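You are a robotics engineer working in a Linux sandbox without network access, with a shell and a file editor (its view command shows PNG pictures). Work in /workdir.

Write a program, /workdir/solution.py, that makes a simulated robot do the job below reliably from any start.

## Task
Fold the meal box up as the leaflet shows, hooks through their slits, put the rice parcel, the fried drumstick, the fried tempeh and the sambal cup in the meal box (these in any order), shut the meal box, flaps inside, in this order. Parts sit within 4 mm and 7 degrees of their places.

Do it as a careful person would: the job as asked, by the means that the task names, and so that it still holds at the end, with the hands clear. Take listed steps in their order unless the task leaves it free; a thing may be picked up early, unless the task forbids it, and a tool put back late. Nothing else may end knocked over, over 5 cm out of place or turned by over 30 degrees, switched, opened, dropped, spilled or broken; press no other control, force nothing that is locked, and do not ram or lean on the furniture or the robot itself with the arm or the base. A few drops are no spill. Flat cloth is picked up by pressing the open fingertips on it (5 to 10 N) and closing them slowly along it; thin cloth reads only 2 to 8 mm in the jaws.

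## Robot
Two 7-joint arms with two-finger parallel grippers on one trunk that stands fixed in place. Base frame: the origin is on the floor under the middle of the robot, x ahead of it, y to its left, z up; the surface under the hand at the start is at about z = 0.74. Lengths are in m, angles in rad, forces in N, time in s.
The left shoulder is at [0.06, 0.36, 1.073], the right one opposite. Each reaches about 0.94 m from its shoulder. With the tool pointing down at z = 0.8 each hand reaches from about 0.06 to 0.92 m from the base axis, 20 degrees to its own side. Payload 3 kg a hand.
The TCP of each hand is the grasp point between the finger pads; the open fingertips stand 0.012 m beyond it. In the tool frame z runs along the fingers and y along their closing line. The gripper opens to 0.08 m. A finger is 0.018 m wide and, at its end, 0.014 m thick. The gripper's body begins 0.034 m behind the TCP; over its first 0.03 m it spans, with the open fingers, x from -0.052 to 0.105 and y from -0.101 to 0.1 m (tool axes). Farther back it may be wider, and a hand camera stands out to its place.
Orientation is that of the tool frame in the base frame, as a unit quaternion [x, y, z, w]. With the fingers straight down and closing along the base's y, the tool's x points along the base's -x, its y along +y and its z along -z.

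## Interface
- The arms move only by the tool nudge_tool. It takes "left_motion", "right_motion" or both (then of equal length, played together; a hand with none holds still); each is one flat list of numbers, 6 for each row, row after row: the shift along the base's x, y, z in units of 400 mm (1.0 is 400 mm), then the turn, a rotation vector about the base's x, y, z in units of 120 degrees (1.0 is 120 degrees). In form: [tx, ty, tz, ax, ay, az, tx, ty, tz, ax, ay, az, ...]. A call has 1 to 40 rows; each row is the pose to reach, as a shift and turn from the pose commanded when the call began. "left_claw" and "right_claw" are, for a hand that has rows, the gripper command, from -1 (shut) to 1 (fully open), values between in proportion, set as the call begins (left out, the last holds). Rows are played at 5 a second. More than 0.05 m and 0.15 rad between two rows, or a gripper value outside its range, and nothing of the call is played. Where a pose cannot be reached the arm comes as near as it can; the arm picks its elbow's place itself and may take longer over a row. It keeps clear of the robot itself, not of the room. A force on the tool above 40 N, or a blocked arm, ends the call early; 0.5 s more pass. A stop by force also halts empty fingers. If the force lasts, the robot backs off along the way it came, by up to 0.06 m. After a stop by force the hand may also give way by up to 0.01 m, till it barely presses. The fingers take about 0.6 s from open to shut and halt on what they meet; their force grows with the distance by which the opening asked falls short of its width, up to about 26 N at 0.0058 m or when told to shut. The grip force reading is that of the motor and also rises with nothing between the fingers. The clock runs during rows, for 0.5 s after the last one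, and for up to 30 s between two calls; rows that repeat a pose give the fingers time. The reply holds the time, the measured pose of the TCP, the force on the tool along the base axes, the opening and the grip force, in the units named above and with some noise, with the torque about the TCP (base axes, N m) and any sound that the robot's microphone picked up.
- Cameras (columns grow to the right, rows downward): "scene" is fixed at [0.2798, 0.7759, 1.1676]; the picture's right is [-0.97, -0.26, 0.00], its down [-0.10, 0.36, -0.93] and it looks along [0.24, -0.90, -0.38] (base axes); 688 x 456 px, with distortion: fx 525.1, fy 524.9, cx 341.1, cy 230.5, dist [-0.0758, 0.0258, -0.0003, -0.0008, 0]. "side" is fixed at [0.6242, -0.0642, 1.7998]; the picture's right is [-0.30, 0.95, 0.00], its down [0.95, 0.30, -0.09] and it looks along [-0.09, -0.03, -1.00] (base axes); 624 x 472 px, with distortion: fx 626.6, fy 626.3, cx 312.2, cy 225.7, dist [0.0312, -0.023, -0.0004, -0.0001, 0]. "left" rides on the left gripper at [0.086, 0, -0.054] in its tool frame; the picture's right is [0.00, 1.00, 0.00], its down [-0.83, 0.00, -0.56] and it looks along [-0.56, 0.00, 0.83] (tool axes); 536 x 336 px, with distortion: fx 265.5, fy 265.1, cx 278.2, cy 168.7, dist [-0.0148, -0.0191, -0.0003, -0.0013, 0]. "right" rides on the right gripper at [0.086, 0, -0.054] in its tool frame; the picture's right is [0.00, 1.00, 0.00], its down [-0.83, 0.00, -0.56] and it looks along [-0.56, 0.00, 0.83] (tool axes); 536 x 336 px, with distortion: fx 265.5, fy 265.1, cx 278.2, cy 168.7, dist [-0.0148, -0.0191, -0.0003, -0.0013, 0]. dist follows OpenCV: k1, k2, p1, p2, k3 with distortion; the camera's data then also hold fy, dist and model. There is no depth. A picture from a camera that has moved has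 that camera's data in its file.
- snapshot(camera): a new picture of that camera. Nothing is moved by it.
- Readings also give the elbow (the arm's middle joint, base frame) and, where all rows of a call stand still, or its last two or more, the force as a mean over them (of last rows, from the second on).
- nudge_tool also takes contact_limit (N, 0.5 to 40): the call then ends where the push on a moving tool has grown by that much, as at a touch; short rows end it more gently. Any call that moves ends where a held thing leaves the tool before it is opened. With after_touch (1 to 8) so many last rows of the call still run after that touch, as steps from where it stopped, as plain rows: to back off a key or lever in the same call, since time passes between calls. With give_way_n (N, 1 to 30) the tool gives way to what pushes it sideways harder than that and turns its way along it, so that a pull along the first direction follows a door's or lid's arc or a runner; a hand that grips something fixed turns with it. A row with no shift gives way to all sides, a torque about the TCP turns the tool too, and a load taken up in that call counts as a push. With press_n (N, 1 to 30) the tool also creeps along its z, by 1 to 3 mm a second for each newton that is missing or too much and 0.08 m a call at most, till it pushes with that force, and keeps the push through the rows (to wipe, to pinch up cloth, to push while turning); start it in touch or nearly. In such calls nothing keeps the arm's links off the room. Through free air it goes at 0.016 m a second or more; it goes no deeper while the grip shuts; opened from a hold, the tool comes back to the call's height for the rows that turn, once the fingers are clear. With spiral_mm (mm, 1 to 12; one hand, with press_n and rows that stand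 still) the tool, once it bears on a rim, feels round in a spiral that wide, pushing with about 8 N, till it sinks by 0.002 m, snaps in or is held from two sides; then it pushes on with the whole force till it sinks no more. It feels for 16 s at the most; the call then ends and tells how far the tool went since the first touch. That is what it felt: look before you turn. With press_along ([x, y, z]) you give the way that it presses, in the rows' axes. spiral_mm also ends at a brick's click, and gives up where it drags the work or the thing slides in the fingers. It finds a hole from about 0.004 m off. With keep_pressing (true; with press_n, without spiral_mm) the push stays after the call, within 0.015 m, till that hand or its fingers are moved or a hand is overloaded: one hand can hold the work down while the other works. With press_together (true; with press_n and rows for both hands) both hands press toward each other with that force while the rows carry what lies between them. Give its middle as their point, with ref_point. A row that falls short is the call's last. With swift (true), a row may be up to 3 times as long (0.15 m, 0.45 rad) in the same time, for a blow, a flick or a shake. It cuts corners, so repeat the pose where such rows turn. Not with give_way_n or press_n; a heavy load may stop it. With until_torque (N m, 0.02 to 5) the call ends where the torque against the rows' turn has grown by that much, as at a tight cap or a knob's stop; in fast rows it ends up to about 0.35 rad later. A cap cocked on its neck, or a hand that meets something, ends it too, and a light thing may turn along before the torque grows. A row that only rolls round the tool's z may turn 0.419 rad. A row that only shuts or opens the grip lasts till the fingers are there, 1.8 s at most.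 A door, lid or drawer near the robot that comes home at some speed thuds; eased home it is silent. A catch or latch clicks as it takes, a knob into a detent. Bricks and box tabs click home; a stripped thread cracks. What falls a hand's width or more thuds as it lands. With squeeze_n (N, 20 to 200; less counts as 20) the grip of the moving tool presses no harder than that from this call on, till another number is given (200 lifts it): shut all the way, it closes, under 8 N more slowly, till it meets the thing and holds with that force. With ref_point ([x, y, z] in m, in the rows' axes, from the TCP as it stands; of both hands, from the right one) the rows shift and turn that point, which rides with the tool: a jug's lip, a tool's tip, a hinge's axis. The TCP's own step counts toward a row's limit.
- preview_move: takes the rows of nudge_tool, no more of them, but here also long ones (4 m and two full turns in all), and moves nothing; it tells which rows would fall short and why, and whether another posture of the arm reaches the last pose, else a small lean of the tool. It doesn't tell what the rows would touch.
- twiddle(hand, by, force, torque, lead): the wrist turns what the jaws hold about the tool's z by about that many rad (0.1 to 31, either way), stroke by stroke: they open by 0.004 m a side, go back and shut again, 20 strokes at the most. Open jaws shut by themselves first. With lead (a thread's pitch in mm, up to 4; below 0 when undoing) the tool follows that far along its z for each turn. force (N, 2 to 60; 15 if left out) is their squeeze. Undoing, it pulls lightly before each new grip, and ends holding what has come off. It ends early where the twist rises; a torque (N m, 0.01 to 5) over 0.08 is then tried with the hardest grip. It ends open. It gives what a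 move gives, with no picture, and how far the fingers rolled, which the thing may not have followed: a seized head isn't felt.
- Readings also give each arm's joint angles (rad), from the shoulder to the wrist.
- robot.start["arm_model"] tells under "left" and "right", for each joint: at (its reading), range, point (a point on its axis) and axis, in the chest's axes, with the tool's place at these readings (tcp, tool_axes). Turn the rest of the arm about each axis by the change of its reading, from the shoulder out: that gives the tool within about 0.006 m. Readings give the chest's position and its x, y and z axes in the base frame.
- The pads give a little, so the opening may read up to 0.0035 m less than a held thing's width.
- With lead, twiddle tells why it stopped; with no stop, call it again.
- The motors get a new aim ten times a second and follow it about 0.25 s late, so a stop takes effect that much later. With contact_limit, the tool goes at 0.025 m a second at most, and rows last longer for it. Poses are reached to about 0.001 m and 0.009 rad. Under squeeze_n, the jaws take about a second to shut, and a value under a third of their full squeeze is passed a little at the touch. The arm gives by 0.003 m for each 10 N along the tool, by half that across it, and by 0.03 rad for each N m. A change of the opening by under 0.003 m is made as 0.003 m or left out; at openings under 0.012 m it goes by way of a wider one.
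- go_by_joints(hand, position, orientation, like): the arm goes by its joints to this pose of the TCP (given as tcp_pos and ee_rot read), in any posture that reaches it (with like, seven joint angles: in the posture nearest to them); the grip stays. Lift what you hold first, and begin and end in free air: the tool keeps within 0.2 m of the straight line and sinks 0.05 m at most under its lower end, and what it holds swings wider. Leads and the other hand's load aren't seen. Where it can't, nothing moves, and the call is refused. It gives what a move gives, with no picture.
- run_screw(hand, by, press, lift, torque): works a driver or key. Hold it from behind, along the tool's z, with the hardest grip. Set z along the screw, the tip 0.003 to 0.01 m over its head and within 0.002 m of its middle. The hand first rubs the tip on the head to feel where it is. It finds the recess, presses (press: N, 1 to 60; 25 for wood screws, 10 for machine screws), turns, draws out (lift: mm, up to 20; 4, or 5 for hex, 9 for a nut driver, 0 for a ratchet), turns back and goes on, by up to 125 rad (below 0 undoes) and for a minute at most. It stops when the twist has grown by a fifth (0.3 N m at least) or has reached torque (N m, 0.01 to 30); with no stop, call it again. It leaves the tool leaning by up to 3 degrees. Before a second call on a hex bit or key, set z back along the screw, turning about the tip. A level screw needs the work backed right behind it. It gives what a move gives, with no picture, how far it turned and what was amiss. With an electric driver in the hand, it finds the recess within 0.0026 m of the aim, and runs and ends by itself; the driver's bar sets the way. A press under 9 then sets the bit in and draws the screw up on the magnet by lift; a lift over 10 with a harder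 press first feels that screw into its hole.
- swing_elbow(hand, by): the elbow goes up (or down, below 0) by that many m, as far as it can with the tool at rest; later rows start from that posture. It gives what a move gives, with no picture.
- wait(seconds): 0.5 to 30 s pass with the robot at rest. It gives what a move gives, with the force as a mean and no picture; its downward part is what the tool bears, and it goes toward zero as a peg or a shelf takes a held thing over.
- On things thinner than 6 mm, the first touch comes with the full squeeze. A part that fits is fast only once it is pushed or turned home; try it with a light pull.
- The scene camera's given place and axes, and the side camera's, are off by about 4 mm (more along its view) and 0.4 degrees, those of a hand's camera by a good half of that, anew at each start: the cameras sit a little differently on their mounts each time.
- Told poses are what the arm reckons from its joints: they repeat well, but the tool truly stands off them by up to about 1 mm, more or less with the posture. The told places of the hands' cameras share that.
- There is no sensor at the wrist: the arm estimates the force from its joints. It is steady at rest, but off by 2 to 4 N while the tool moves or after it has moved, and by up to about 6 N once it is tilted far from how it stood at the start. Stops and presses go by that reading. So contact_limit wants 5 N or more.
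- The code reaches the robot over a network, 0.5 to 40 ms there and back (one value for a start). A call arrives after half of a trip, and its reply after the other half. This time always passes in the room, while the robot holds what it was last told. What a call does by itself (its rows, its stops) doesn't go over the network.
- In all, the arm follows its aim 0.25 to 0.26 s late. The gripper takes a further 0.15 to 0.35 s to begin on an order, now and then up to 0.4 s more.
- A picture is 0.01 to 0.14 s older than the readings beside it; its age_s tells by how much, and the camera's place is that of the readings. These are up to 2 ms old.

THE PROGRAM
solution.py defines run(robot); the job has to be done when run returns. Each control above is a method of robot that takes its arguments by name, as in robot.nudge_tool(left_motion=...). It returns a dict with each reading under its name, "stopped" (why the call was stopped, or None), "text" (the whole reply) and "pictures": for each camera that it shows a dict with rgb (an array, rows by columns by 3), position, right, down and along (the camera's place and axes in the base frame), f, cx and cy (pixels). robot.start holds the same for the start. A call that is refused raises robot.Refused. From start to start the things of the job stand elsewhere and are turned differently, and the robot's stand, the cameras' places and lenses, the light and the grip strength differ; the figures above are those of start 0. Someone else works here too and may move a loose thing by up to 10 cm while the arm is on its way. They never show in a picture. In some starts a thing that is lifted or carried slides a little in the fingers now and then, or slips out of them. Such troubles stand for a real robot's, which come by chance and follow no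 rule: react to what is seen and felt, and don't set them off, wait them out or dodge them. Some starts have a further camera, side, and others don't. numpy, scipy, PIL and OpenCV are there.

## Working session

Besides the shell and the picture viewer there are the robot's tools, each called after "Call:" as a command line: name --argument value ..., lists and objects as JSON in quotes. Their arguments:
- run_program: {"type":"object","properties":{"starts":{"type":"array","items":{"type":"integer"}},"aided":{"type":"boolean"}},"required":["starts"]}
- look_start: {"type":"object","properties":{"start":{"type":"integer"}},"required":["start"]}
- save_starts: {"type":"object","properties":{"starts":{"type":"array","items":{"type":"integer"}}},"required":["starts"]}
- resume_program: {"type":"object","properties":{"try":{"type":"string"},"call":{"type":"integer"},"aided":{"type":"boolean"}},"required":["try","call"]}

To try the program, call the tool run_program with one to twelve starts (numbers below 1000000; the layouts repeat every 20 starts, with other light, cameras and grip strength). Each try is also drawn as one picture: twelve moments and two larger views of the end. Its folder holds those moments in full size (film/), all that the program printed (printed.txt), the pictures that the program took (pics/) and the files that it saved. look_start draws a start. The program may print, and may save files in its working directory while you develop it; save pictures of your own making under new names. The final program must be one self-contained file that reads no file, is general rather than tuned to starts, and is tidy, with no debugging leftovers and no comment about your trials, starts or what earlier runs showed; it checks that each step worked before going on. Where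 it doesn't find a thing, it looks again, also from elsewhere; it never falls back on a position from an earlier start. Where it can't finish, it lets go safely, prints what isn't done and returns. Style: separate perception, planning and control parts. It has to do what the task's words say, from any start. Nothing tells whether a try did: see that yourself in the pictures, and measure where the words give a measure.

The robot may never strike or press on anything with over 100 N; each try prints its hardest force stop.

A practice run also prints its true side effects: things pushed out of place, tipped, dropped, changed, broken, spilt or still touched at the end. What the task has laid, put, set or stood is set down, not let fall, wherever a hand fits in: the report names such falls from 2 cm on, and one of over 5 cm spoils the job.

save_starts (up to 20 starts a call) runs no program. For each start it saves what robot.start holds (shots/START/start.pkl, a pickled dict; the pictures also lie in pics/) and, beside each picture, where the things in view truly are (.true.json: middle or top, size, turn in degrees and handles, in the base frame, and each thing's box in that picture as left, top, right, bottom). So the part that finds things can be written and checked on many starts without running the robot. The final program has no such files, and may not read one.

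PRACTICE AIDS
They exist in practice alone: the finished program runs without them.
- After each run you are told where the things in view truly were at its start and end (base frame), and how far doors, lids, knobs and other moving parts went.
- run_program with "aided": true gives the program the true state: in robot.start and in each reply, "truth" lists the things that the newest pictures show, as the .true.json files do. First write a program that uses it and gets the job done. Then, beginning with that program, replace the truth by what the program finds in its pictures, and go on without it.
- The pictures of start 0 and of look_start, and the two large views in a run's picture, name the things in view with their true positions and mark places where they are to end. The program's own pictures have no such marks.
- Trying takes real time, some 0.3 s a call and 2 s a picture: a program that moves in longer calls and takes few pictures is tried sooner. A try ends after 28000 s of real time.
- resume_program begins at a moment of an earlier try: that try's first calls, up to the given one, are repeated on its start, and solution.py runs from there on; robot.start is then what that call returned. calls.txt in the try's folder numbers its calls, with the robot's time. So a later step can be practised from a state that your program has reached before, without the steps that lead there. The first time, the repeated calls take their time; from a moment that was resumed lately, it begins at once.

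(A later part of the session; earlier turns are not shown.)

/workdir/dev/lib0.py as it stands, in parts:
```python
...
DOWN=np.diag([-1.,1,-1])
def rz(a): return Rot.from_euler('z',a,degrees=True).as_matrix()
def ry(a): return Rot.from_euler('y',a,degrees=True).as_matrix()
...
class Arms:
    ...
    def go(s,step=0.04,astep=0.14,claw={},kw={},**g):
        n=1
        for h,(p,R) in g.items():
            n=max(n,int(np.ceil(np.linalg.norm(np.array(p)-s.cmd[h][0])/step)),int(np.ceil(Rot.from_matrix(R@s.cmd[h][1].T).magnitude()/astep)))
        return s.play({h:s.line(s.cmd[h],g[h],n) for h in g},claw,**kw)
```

View /workdir/tmp/a.png

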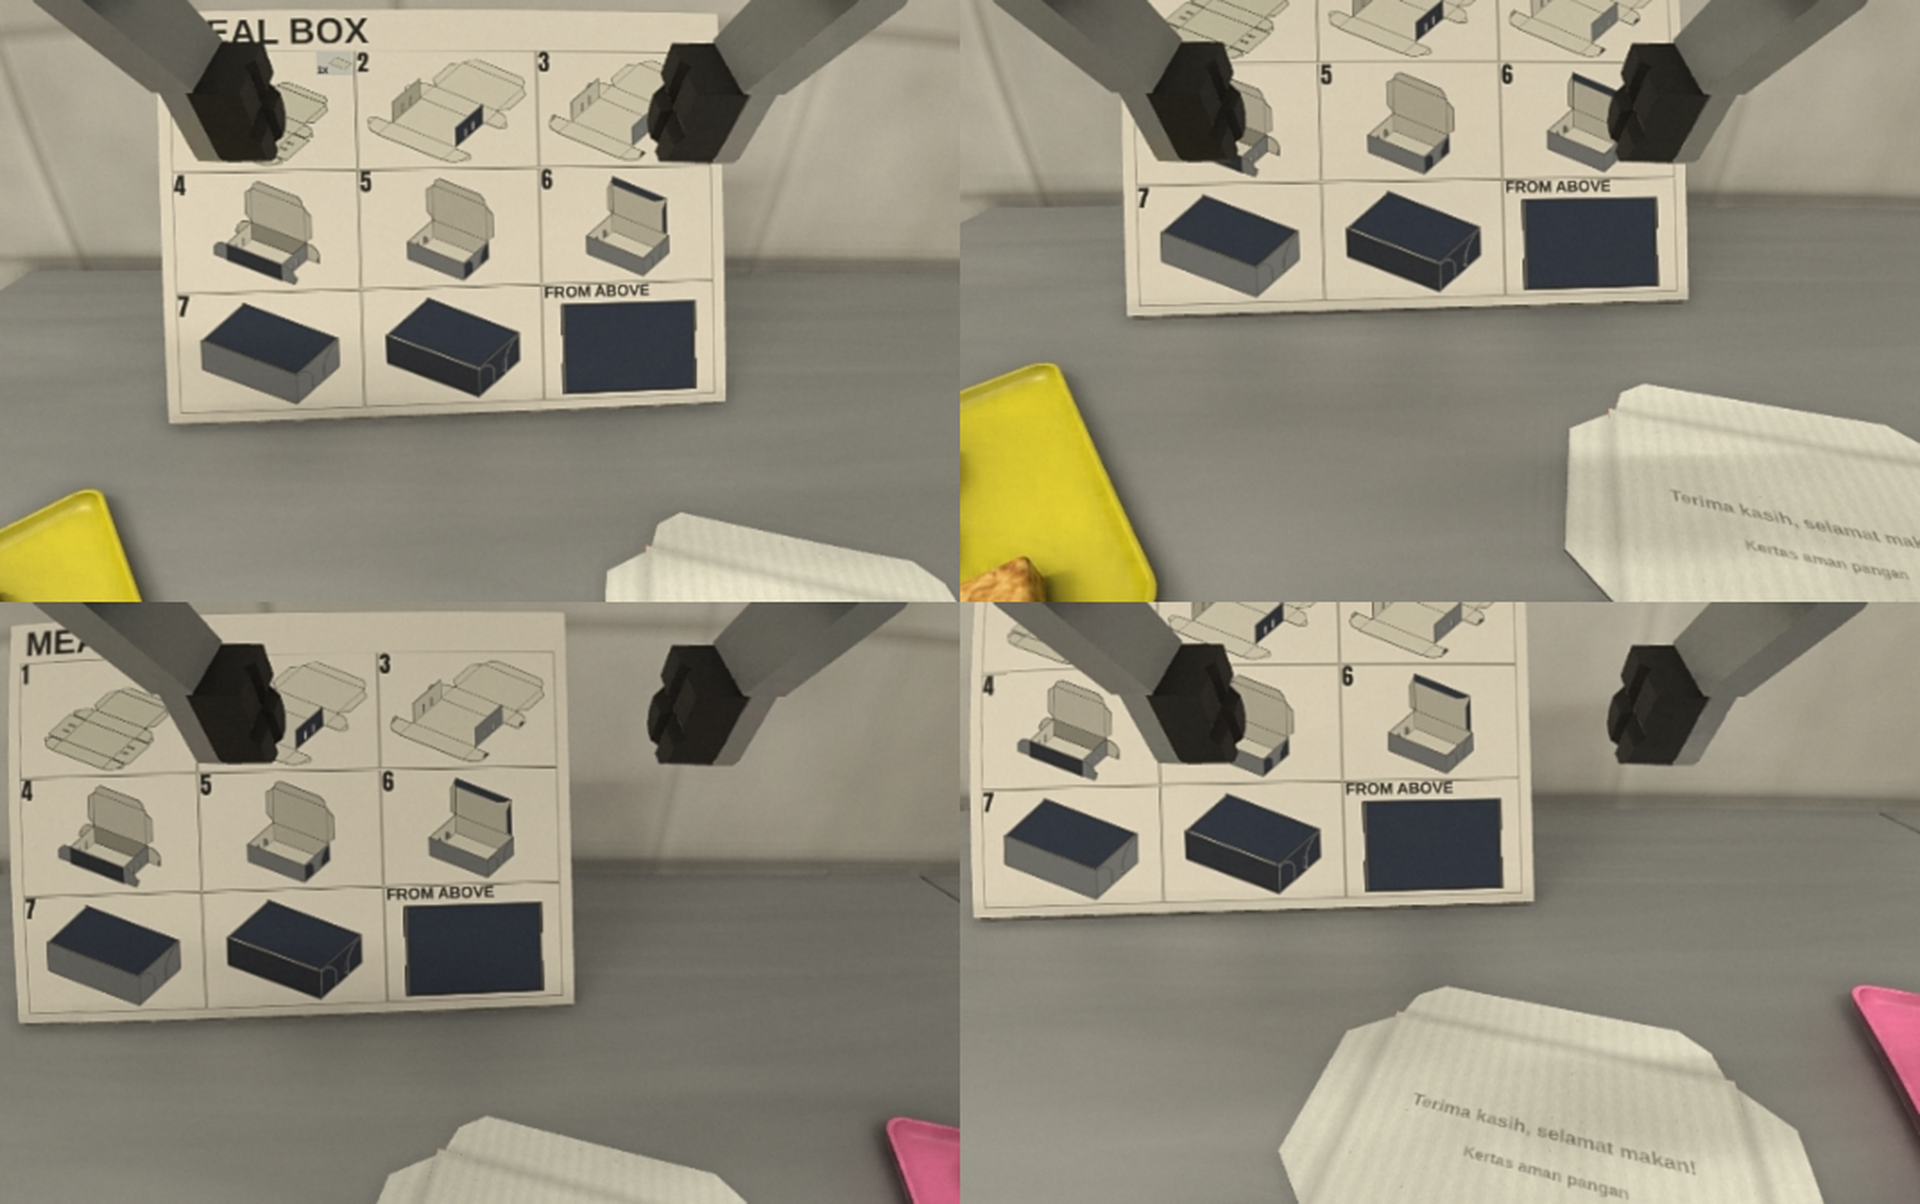

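```bash
cd /workdir; cat > dev/e2.py <<'E'
def run(robot):
    A=Arms(robot)
    T={t['name']:t for t in robot.start['truth']}
    c=np.array(T['meal box']['centre']); Rb=rz(T['meal box']['yaw'])
    CAM=np.array([0.086,0,-0.054])
    Rv=ry(34.2)@DOWN
    A.go(left=((0.45,0.45,1.05),DOWN))
    def look(p,R=Rv):
        A.go(right=(np.array(p)-R@CAM,R)); robot.wait(seconds=0.5); robot.snapshot(camera='right')
    look(c+Rb@[0,0.05,0.36])
    for u,v in ((-0.1,-0.06),(-0.1,0.06),(-0.06,0.19),(0.06,0.19),(0.1,0.06),(0.1,-0.06)):
        look(c+Rb@[u,v,0.14])
    look(c+Rb@[0.1,0.0,0.25])
    # finger pictures
    Rs=rz(90)@ry(-55.8)@DOWN
    look((0.5,-0.15,0.93),Rs)
    for cl in (1,-1):
      for yaw in (0,90):
        A.go(left=((0.5,0.02,0.93),rz(yaw)@DOWN),claw={'left':cl}); r=robot.wait(seconds=1); print(r['text']); robot.snapshot(camera='right')
    A.go(left=((0.5,0.2,0.85),rz(90)@DOWN),claw={'left':1}); r=robot.wait(seconds=1); print(r['text']); robot.snapshot(camera='right')
    A.go(left=((0.5,0.2,0.85),rz(0)@DOWN),claw={'left':1}); r=robot.wait(seconds=1); print(r['text']); robot.snapshot(camera='right')
E
cat dev/lib0.py dev/e2.py > solution.py
```

```text
(no output)
```

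Call:
run_program --starts '[19]' --aided true

```text
start 19: the program ran to its end; ended at 58 s after 46 calls; force stops 0; side effects: none; picture: runs/004_start19/film.png
truly, at the start (base frame, m): meal box middle [0.587, 0.01, 0.741], turned -104.0 degrees; rice parcel middle [0.615, -0.447, 0.76], turned -138.0 degrees; meal box inside top [0.587, 0.01, 0.741], turned -104.0 degrees; fried drumstick middle [0.546, 0.284, 0.759], turned 61.0 degrees; fried tempeh middle [0.63, 0.246, 0.753], turned 47.0 degrees; sambal cup middle [0.547, -0.38, 0.757], turned -134.0 degrees; meal box front left hook middle [0.546, 0.16, 0.741], turned to 0.0 degrees (shut 90.0, open 0.0); meal box front left corner tab middle [0.53, 0.137, 0.741], turned to 0.0 degrees (shut 90.0, open 0.0); meal box left wall middle [0.615, 0.124, 0.741], turned to 0.0 degrees (shut 90.0, open 0.0); yellow tray middle [0.575, 0.281, 0.746], turned 53.0 degrees; meal box back left hook middle [0.694, 0.123, 0.741], turned to 0.0 degrees (shut 90.0, open 0.0); meal box front wall middle [0.503, 0.031, 0.741], turned to -0.0 degrees (shut 90.0, open 0.0); meal box back left corner tab middle [0.696, 0.095, 0.741], turned to 0.0 degrees (shut 90.0, open 0.0); meal box back wall middle [0.671, -0.011, 0.741], turned to -0.0 degrees (shut 90.0, open 0.0); meal box front right hook middle [0.48, -0.102, 0.741], turned to 0.0 degrees (shut 90.0, open 0.0); meal box right wall middle [0.559, -0.104, 0.741], turned to 0.0 degrees (shut 90.0, open 0.0)
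truly, at the end (base frame, m): meal box middle [0.587, 0.01, 0.741], turned -104.0 degrees; rice parcel middle [0.615, -0.447, 0.76], turned -138.0 degrees; meal box inside top [0.587, 0.01, 0.741], turned -104.0 degrees; fried drumstick middle [0.546, 0.284, 0.759], turned 61.0 degrees; fried tempeh middle [0.63, 0.246, 0.753], turned 47.0 degrees; sambal cup middle [0.547, -0.38, 0.757], turned -134.0 degrees; meal box front left hook middle [0.546, 0.16, 0.741], turned to 0.0 degrees (shut 90.0, open 0.0); meal box front left corner tab middle [0.53, 0.137, 0.741], turned to 0.0 degrees (shut 90.0, open 0.0); yellow tray middle [0.575, 0.281, 0.746], turned 53.0 degrees; meal box left wall middle [0.615, 0.124, 0.741], turned to 0.0 degrees (shut 90.0, open 0.0); meal box front wall middle [0.503, 0.031, 0.741], turned to -0.0 degrees (shut 90.0, open 0.0); meal box back left hook middle [0.694, 0.123, 0.741], turned to 0.0 degrees (shut 90.0, open 0.0); meal box back left corner tab middle [0.696, 0.095, 0.741], turned to 0.0 degrees (shut 90.0, open 0.0); meal box back wall middle [0.671, -0.011, 0.741], turned to -0.0 degrees (shut 90.0, open 0.0); meal box front right corner tab middle [0.478, -0.075, 0.741], turned to 0.0 degrees (shut 90.0, open 0.0); meal box front right hook middle [0.48, -0.102, 0.741], turned to 0.0 degrees (shut 90.0, open 0.0)
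truly, parts that move: meal box front left hook turns from 90 (shut) to 0 (open) degrees: 0 at the start, 0 to 0 on the way, 0 at the end; meal box front left corner tab turns from 90 (shut) to 0 (open) degrees: 0 at the start, 0 to 0 on the way, 0 at the end; meal box left wall turns from 90 (shut) to 0 (open) degrees: 0 at the start, 0 to 0 on the way, 0 at the end; meal box back left hook turns from 90 (shut) to 0 (open) degrees: 0 at the start, 0 to 0 on the way, 0 at the end; meal box front wall turns from 90 (shut) to 0 (open) degrees: -0 at the start, -0 to -0 on the way, -0 at the end; meal box back left corner tab turns from 90 (shut) to 0 (open) degrees: 0 at the start, 0 to 0 on the way, 0 at the end; meal box back wall turns from 90 (shut) to 0 (open) degrees: -0 at the start, -0 to -0 on the way, -0 at the end; meal box front right hook turns from 90 (shut) to 0 (open) degrees: 0 at the start, 0 to 0 on the way, 0 at the end
001, 0.0, 1.0732]
chest axes: [[1.0, 0.0, 0.0], [0.0, 1.0, 0.0], [0.0, 0.0, 1.0]]
time: 50.1
left_tcp_pos: [0.5004, 0.0193, 0.93]
left_ee_rot: [-0.706, 0.708, 0.001, 0.0]
left_contact_force: [-0.5, -0.1, -0.7]
left_mean force: [-0.58, -0.04, -0.71]
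left_torque: [0.04, -0.15, -0.01]
left_finger_gap: 0.0
left_grasp_force: 17.5
left_joint angles: [1.243, 0.262, -0.592, 2.176, 0.209, 0.761, 2.08]
left_elbow: [0.1507, 0.2349, 1.3609]
right_tcp_pos: [0.2856, 0.0076, 0.9753]
right_ee_rot: [-0.613, 0.616, 0.348, 0.352]
right_contact_force: [0.8, -2.0, -1.2]
right_mean force: [0.83, -2.02, -1.16]
right_torque: [0.3, -0.02, 0.12]
right_finger_gap: 0.0799
right_grasp_force: 0.0
right_joint angles: [0.56, -0.321, 0.365, 2.812, 2.03, 0.702, -2.412]
right_elbow: [0.022, -0.3489, 1.397]
chest position: [-0.0001, 0.0, 1.0732]
chest axes: [[1.0, 0.0, 0.0], [0.0, 1.0, 0.0], [0.0, 0.0, 1.0]]
time: 53.2
left_tcp_pos: [0.4998, 0.1997, 0.85]
left_ee_rot: [-0.706, 0.708, 0.001, 0.001]
left_contact_force: [-0.8, 1.4, -0.8]
left_mean force: [-0.73, 1.43, -0.96]
left_torque: [-0.3, 0.0, -0.04]
left_finger_gap: 0.0799
left_grasp_force: 0.0
left_joint angles: [1.051, 0.244, -0.656, 2.498, 0.328, 0.473, 1.682]
left_elbow: [0.173, 0.2642, 1.3639]
right_tcp_pos: [0.2855, 0.0073, 0.9755]
right_ee_rot: [-0.613, 0.616, 0.348, 0.352]
right_contact_force: [0.6, -2.1, -0.9]
right_mean force: [0.64, -2.04, -0.91]
right_torque: [0.27, -0.02, 0.09]
right_finger_gap: 0.0799
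right_grasp_force: 0.0
right_joint angles: [0.56, -0.323, 0.365, 2.813, 2.028, 0.702, -2.412]
right_elbow: [0.022, -0.3489, 1.397]
chest position: [-0.0001, 0.0, 1.0732]
chest axes: [[1.0, 0.0, 0.0], [0.0, 1.0, 0.0], [0.0, 0.0, 1.0]]
time: 57.7
left_tcp_pos: [0.5002, 0.1997, 0.8499]
left_ee_rot: [0.001, 1.0, 0.002, 0.001]
left_contact_force: [-0.3, 0.4, -0.2]
left_mean force: [-0.27, 0.45, -0.26]
left_torque: [-0.01, -0.21, -0.05]
left_finger_gap: 0.0799
left_grasp_force: 0.0
left_joint angles: [0.759, 0.206, -0.386, 2.503, 0.169, 0.452, 0.227]
left_elbow: [0.1819, 0.2859, 1.367]
right_tcp_pos: [0.2855, 0.0074, 0.9754]
right_ee_rot: [-0.613, 0.616, 0.348, 0.352]
right_contact_force: [0.6, -2.0, -1.0]
right_mean force: [0.64, -2.05, -0.97]
right_torque: [0.28, -0.01, 0.13]
right_finger_gap: 0.0799
right_grasp_force: 0.0
right_joint angles: [0.56, -0.321, 0.365, 2.813, 2.028, 0.702, -2.412]
right_elbow: [0.022, -0.3489, 1.397]
chest position: [-0.0001, 0.0, 1.0732]
chest axes: [[1.0, 0.0, 0.0], [0.0, 1.0, 0.0], [0.0, 0.0, 1.0]]
```

```bash
cd /workdir; cat > dev/util.py <<'E'
import json,glob,numpy as np,cv2,os,sys
from PIL import Image
def load(f):
    d=json.load(open(f[:-4]+'.json')); d={k:(np.array(v,float) if isinstance(v,list) else v) for k,v in d.items()}
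    d['rgb']=np.array(Image.open(f).convert('RGB')); return d
def project(p,P):
    P=np.asarray(P,float)-p['position']
    z=P@p['along']; x=P@p['right']/z; y=P@p['down']/z
    k1,k2,p1,p2,k3=p.get('dist',np.zeros(5)); r2=x*x+y*y; k=1+k1*r2+k2*r2**2+k3*r2**3
    u=x*k+2*p1*x*y+p2*(r2+2*x*x); v=y*k+p1*(r2+2*y*y)+2*p2*x*y
    bad=(z<=0.005)|(r2>2.2)
    return np.stack([np.where(bad,-1e4,u*p['f']+p['cx']),np.where(bad,-1e4,v*p.get('fy',p['f'])+p['cy'])],-1)
def montage(fs,out='tmp/a.png',cols=3,scale=1,crop=None):
    ims=[np.array(Image.open(f).convert('RGB')) if isinstance(f,str) else f for f in fs]
    if crop: ims=[i[crop[1]:crop[3],crop[0]:crop[2]] for i in ims]
    ims=[cv2.resize(i,None,fx=scale,fy=scale,interpolation=cv2.INTER_CUBIC if scale>=1 else cv2.INTER_AREA) for i in ims]
    h=max(i.shape[0] for i in ims);w=max(i.shape[1] for i in ims);cols=min(cols,len(ims))
    M=np.zeros((h*((len(ims)+cols-1)//cols),w*cols,3),np.uint8)
    for k,i in enumerate(ims):
        if isinstance(fs[k],str): cv2.putText(i,os.path.basename(fs[k])[:-4],(3,14),0,0.5,(255,255,0),1)
        M[h*(k//cols):h*(k//cols)+i.shape[0],w*(k%cols):w*(k%cols)+i.shape[1]]=i
    Image.fromarray(M).save(out)
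def lastrun(k=1): return sorted(glob.glob('/workdir/runs/*'),key=lambda f:int(os.path.basename(f).split('_')[0]))[-k]
E
python3 -c "
import sys; sys.path.insert(0,'dev')
from util import *
fs=sorted(glob.glob(lastrun()+'/pics/*right.png'))[1:]
print(fs)
montage(fs[:8],'tmp/a.png',3); montage(fs[8:],'tmp/b.png',2,1.7)
"
```

```text
['/workdir/runs/004_start19/pics/005_right.png', '/workdir/runs/004_start19/pics/008_right.png', '/workdir/runs/004_start19/pics/012_right.png', '/workdir/runs/004_start19/pics/015_right.png', '/workdir/runs/004_start19/pics/019_right.png', '/workdir/runs/004_start19/pics/022_right.png', '/workdir/runs/004_start19/pics/026_right.png', '/workdir/runs/004_start19/pics/029_right.png', '/workdir/runs/004_start19/pics/033_right.png', '/workdir/runs/004_start19/pics/037_right.png', '/workdir/runs/004_start19/pics/040_right.png', '/workdir/runs/004_start19/pics/044_right.png', '/workdir/runs/004_start19/pics/048_right.png', '/workdir/runs/004_start19/pics/051_right.png', '/workdir/runs/004_start19/pics/055_right.png']
```

View /workdir/tmp/a.png

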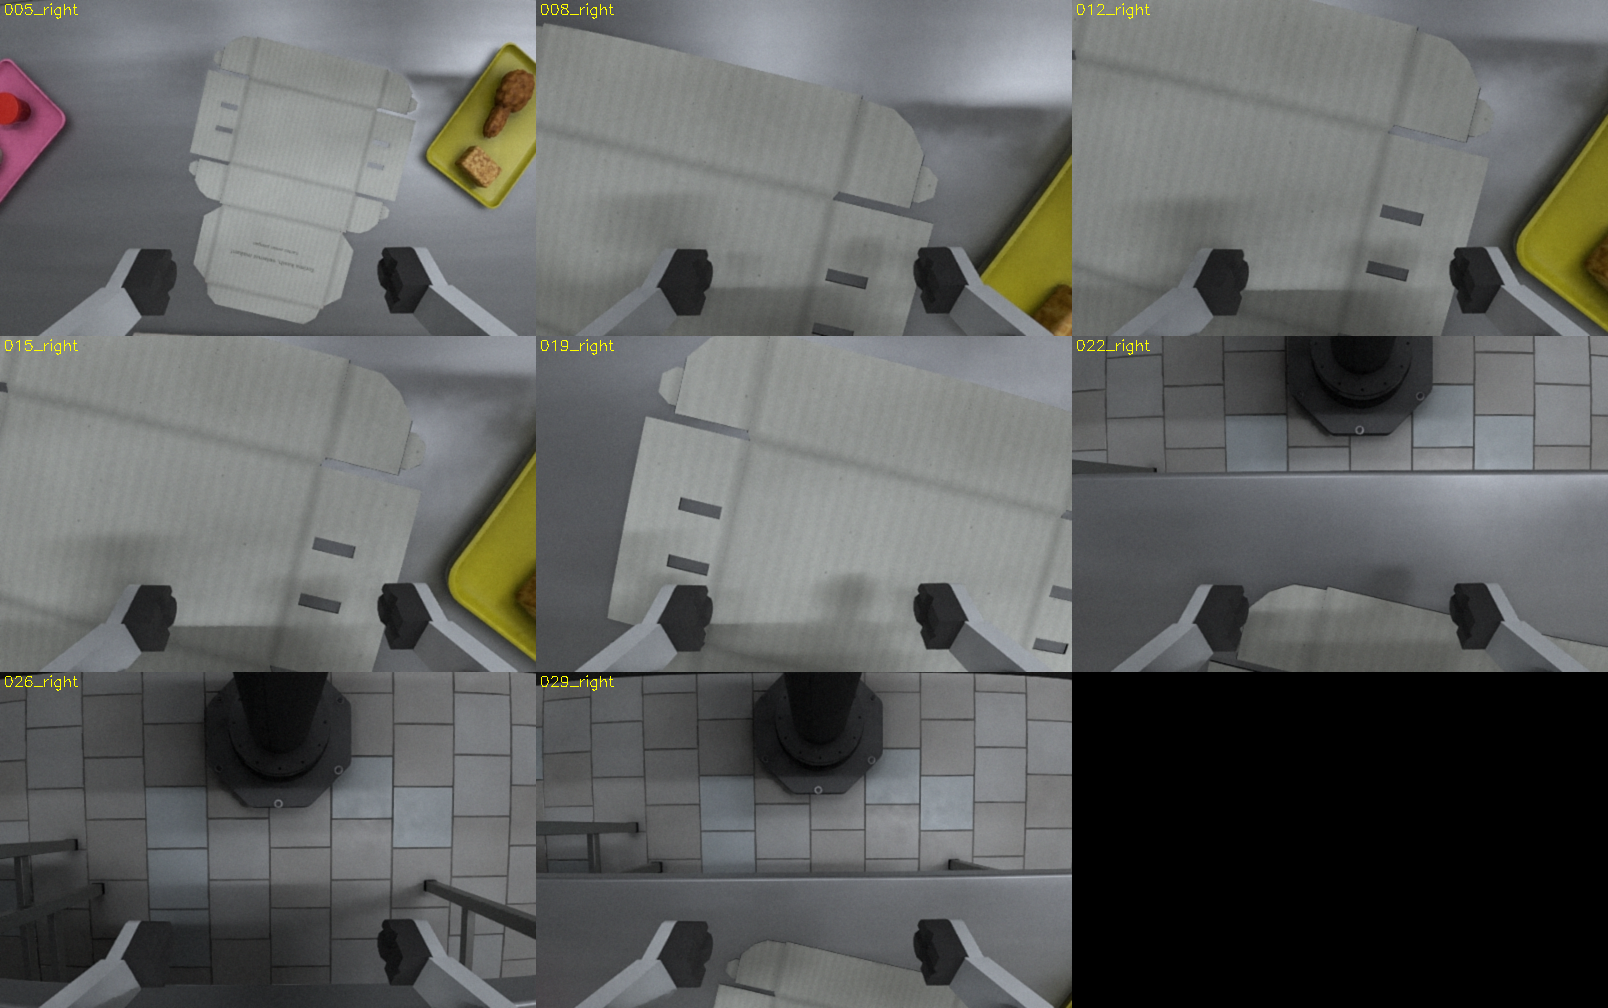

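View /workdir/tmp/b.png

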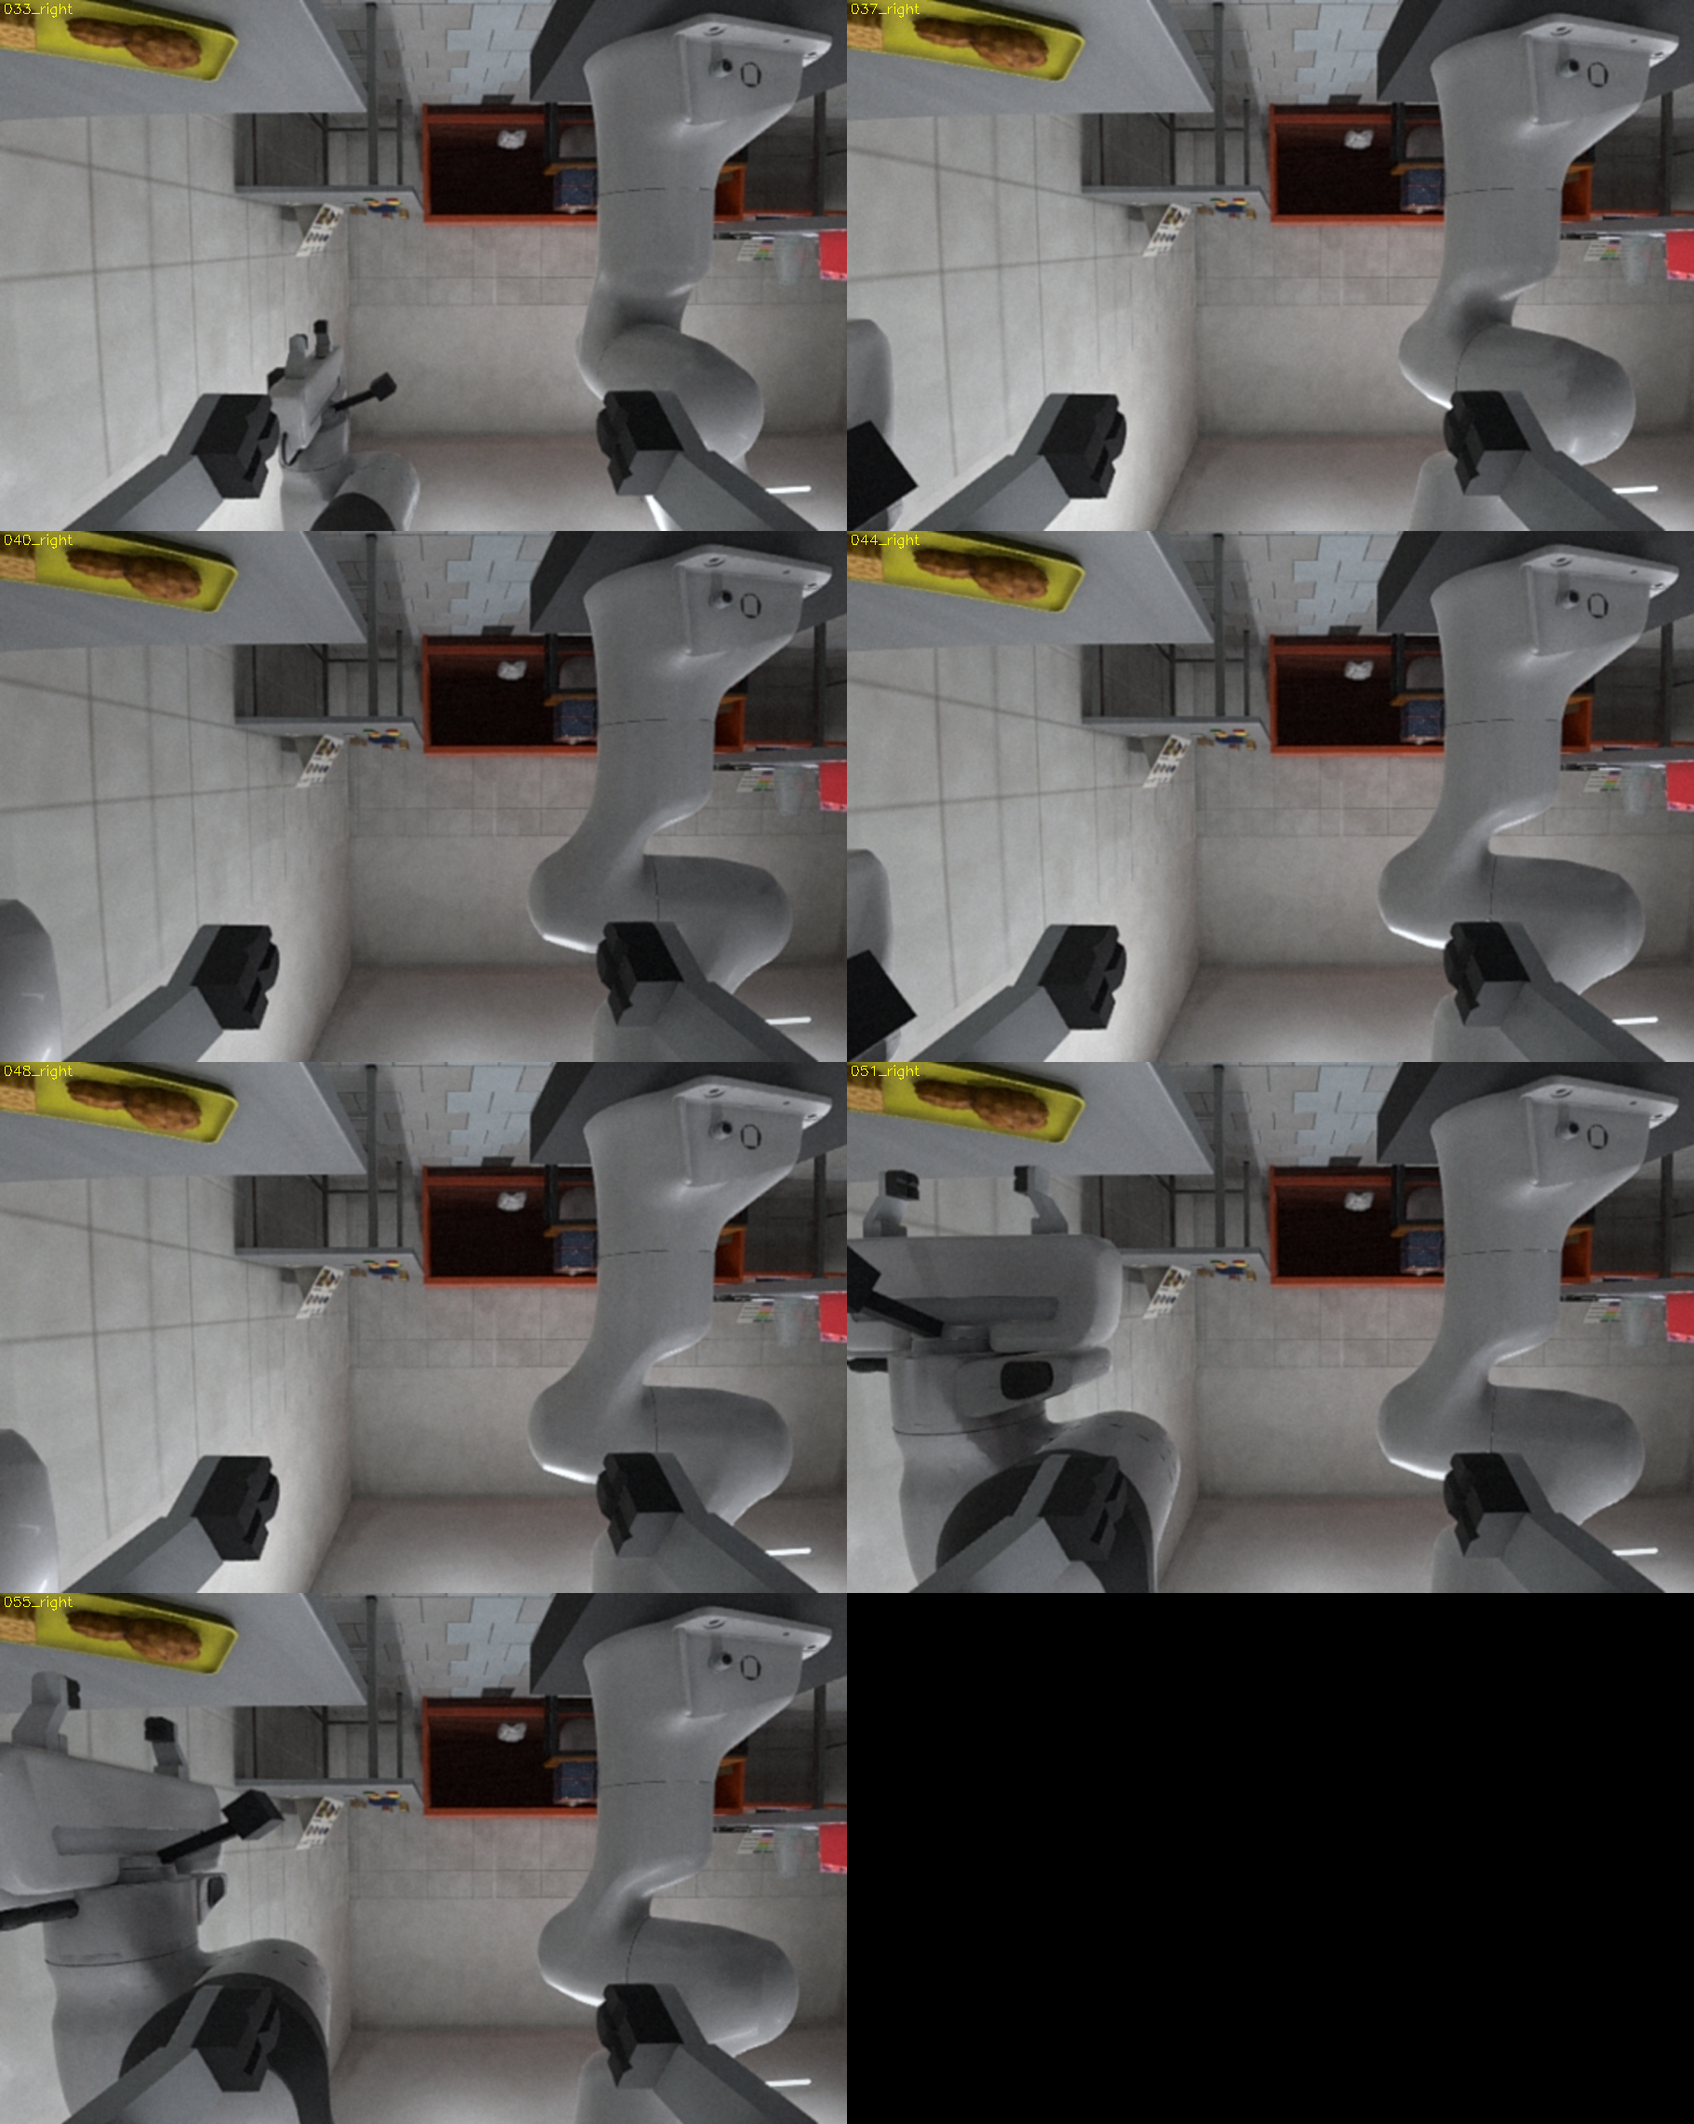

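```bash
cd /workdir; cat > tmp/rect.py <<'E'
import sys; sys.path.insert(0,'dev')
from util import *
def rect(p,c,yaw,x0,x1,y0,y1,res):
    a=np.radians(yaw);R=np.array([[np.cos(a),-np.sin(a),0],[np.sin(a),np.cos(a),0],[0,0,1]])
    X,Y=np.meshgrid(np.arange(x0,x1,res),np.arange(y1,y0,-res))
    P=np.stack([X,Y,0*X],-1)/1000@R.T+c
    uv=project(p,P).astype(np.float32)
    im=cv2.remap(p['rgb'],uv[...,0],uv[...,1],cv2.INTER_CUBIC)
    im=np.clip((im.astype(float)-60)*2,0,255).astype(np.uint8)
    g=10 if res<0.2 else 20
    for x in range(int(np.ceil(x0/g))*g,x1,g):
        for y in range(int(np.ceil(y0/g))*g,y1,g):
            cv2.circle(im,(round((x-x0)/res),round((y1-y)/res)),1,(255,0,0),-1)
        cv2.putText(im,str(x),(round((x-x0)/res)-12,12),0,0.35,(255,255,0))
    for y in range(int(np.ceil(y0/g))*g,y1,g): cv2.putText(im,str(y),(0,round((y1-y)/res)+4),0,0.35,(255,255,0))
    return im
c=np.array([0.587,0.01,0.7415])
d='runs/004_start19/pics/'
a=rect(load(d+'005_right.png'),c,-104,-170,170,-165,275,0.45)
b=rect(load(d+'012_right.png'),c,-104,-165,-70,-155,35,0.19)
Image.fromarray(np.hstack([a[:977],b[:977]])).save('tmp/a.png')
E
python3 tmp/rect.py
```

```text
(no output)
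```

View /workdir/tmp/a.png

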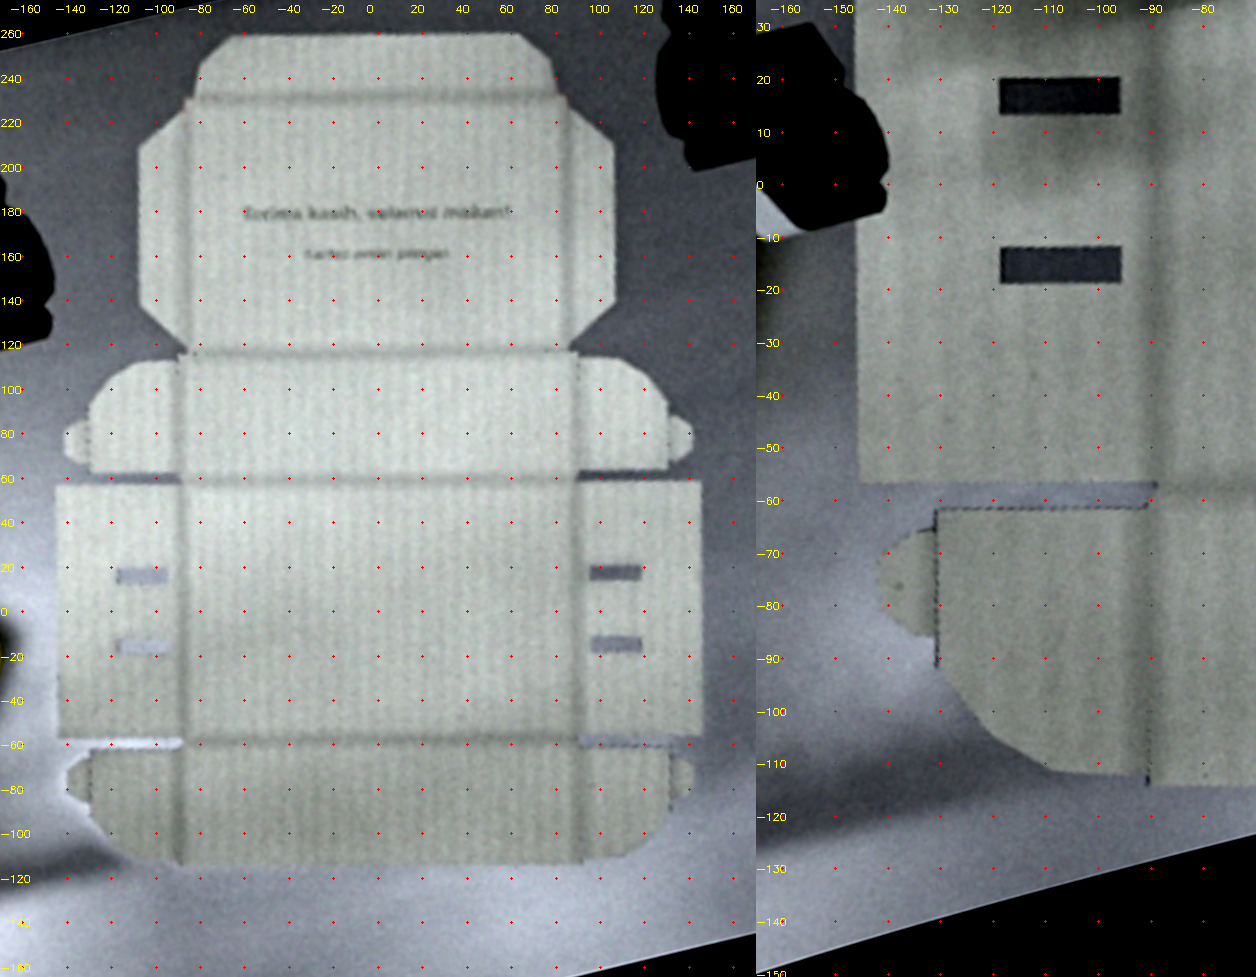

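```bash
cd /workdir; cat >> dev/lib0.py <<'E'
LOG=open('log.txt','w')
def log(*a):
    print(*a,file=LOG); LOG.flush()
SH={'meal box':'box','left wall':'LW','right wall':'RW','front wall':'FW','back wall':'BW','lid':'LID','tuck flap':'TF','left lid wing':'LWG','right lid wing':'RWG'}
for a in('front','back'):
    for b in('left','right'):
        SH[f'{a} {b} corner tab']=(a[0]+b[0]).upper()+'T'; SH[f'{a} {b} hook']=(a[0]+b[0]).upper()+'H'
def truth(r):
    return {SH.get(t['name'].replace('meal box ',''),t['name']):t for t in r.get('truth',[])}
def tstr(r):
    T=truth(r); s=''
    if 'box' in T: s=f"box {T['box']['centre']} {T['box']['yaw']} t{T['box']['tilt']} "
    return s+' '.join(f"{k}={T[k]['now']:g}" for k in sorted(T) if 'now' in T[k])
def st(A,tag,hs=('left','right')):
    r=A.last
    log(tag,f"t={r['time']}",*[f"{h[0]}: {np.array(r[h+'_tcp_pos'])} F{r[h+'_contact_force']} g{r[h+'_finger_gap']}" for h in hs],'|',tstr(r),[f'{k}={v}' for k,v in r.items() if 'sound' in k or 'heard' in k or 'mic' in k] or '',r['stopped'] or '')
E
cat > dev/e3.py <<'E'
def run(robot):
    A=Arms(robot)
    T=truth(robot.start)
    c=np.array(T['box']['centre']); c[2]=0.74; Rb=rz(T['box']['yaw'])
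    W=lambda x,y,z: c+Rb@np.array([x,y,z])/1000
    RL=Rb@DOWN           # camera to -x of box
    RR=Rb@ry(10)@rz(180)@DOWN
    A.go(left=(W(-165,0,150),RL),right=(W(50,0,150),RR),claw={'left':-1,'right':-1})
    A.go(left=(W(-165,0,20),RL),right=(W(50,0,22),RR)); st(A,'near')
    for z in (16,15,14,13,12.5,12,11.5,11,10.5,10):
        A.go(left=(W(-165,0,z),RL),right=(W(50,0,z+2),RR)); st(A,f'z{z}')
    A.go(left=(W(-165,0,12),RL)); st(A,'up')
    robot.snapshot(camera='left')
    for x in (-160,-158,-157,-156,-155.5,-155,-154.5,-154):
        A.go(left=(W(x,0,12),RL)); st(A,f'x{x}')
    robot.snapshot(camera='left')
    for a in (2,5,10,15,20,30):
        r=57
        A.go(step=0.002,left=(W(-88-9-r*np.cos(np.radians(a)),0,12+r*np.sin(np.radians(a))),RL)); st(A,f'a{a}')
    log(tstr(robot.snapshot(camera='left')));log(tstr(robot.snapshot(camera='right')))
    log(A.last['text'])
E
cat dev/lib0.py dev/e3.py > solution.py
```

```text
(no output)
```

Call:
run_program --starts '[19]' --aided true

```text
start 19: the program ran to its end; ended at 25 s after 31 calls; force stops 0; side effects: meal box is still touched; picture: runs/005_start19/film.png
truly, at the start (base frame, m): meal box middle [0.587, 0.01, 0.741], turned -104.0 degrees; rice parcel middle [0.615, -0.447, 0.76], turned -138.0 degrees; meal box inside top [0.587, 0.01, 0.741], turned -104.0 degrees; fried drumstick middle [0.546, 0.284, 0.759], turned 61.0 degrees; fried tempeh middle [0.63, 0.246, 0.753], turned 47.0 degrees; sambal cup middle [0.547, -0.38, 0.757], turned -134.0 degrees; meal box front left hook middle [0.546, 0.16, 0.741], turned to 0.0 degrees (shut 90.0, open 0.0); meal box front left corner tab middle [0.53, 0.137, 0.741], turned to 0.0 degrees (shut 90.0, open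 0.0); meal box left wall middle [0.615, 0.124, 0.741], turned to 0.0 degrees (shut 90.0, open 0.0); yellow tray middle [0.575, 0.281, 0.746], turned 53.0 degrees; meal box back left hook middle [0.694, 0.123, 0.741], turned to 0.0 degrees (shut 90.0, open 0.0); meal box front wall middle [0.503, 0.031, 0.741], turned to -0.0 degrees (shut 90.0, open 0.0); meal box back left corner tab middle [0.696, 0.095, 0.741], turned to 0.0 degrees (shut 90.0, open 0.0); meal box back wall middle [0.671, -0.011, 0.741], turned to -0.0 degrees (shut 90.0, open 0.0); meal box front right hook middle [0.48, -0.102, 0.741], turned to 0.0 degrees (shut 90.0, open 0.0); meal box right wall middle [0.559, -0.104, 0.741], turned to 0.0 degrees (shut 90.0, open 0.0)
truly, at the end (base frame, m): meal box middle [0.587, 0.01, 0.741], turned -104.0 degrees; rice parcel middle [0.615, -0.447, 0.76], turned -138.0 degrees; meal box inside top [0.587, 0.01, 0.741], turned -104.0 degrees; fried drumstick middle [0.545, 0.272, 0.759], turned 61.0 degrees; fried tempeh middle [0.628, 0.234, 0.753], turned 47.0 degrees; sambal cup middle [0.547, -0.38, 0.757], turned -134.0 degrees; meal box left wall middle [0.615, 0.124, 0.741], turned to 0.0 degrees (shut 90.0, open 0.0); meal box right wall middle [0.559, -0.104, 0.741], turned to 0.2 degrees (shut 90.0, open 0.0); meal box back left hook middle [0.694, 0.123, 0.741], turned to -0.0 degrees (shut 90.0, open 0.0); meal box front left hook middle [0.546, 0.16, 0.741], turned to -0.0 degrees (shut 90.0, open 0.0); meal box front wall middle [0.503, 0.031, 0.741], turned to 0.0 degrees (shut 90.0, open 0.0); meal box back left corner tab middle [0.696, 0.095, 0.741], turned to 0.0 degrees (shut 90.0, open 0.0); meal box back wall middle [0.671,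 -0.011, 0.741], turned to 0.0 degrees (shut 90.0, open 0.0); meal box front left corner tab middle [0.53, 0.136, 0.741], turned to -0.0 degrees (shut 90.0, open 0.0); meal box front right corner tab middle [0.478, -0.075, 0.741], turned to 0.0 degrees (shut 90.0, open 0.0); meal box back right corner tab middle [0.643, -0.116, 0.741], turned to 0.0 degrees (shut 90.0, open 0.0)
truly, parts that move: meal box front left hook turns from 90 (shut) to 0 (open) degrees: 0 at the start, 0 to 0 on the way, -0 at the end; meal box front left corner tab turns from 90 (shut) to 0 (open) degrees: 0 at the start, 0 to 0 on the way, -0 at the end; meal box left wall turns from 90 (shut) to 0 (open) degrees: 0 at the start, 0 to 0 on the way, 0 at the end; meal box back left hook turns from 90 (shut) to 0 (open) degrees: 0 at the start, 0 to 0 on the way, -0 at the end; meal box front wall turns from 90 (shut) to 0 (open) degrees: -0 at the start, -0 to -0 on the way, 0 at the end; meal box back left corner tab turns from 90 (shut) to 0 (open) degrees: 0 at the start, 0 to 0 on the way, 0 at the end; meal box back wall turns from 90 (shut) to 0 (open) degrees: -0 at the start, -0 to -0 on the way, 0 at the end; meal box front right hook turns from 90 (shut) to 0 (open) degrees: 0 at the start, 0 to 0 on the way, 0 at the end
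```

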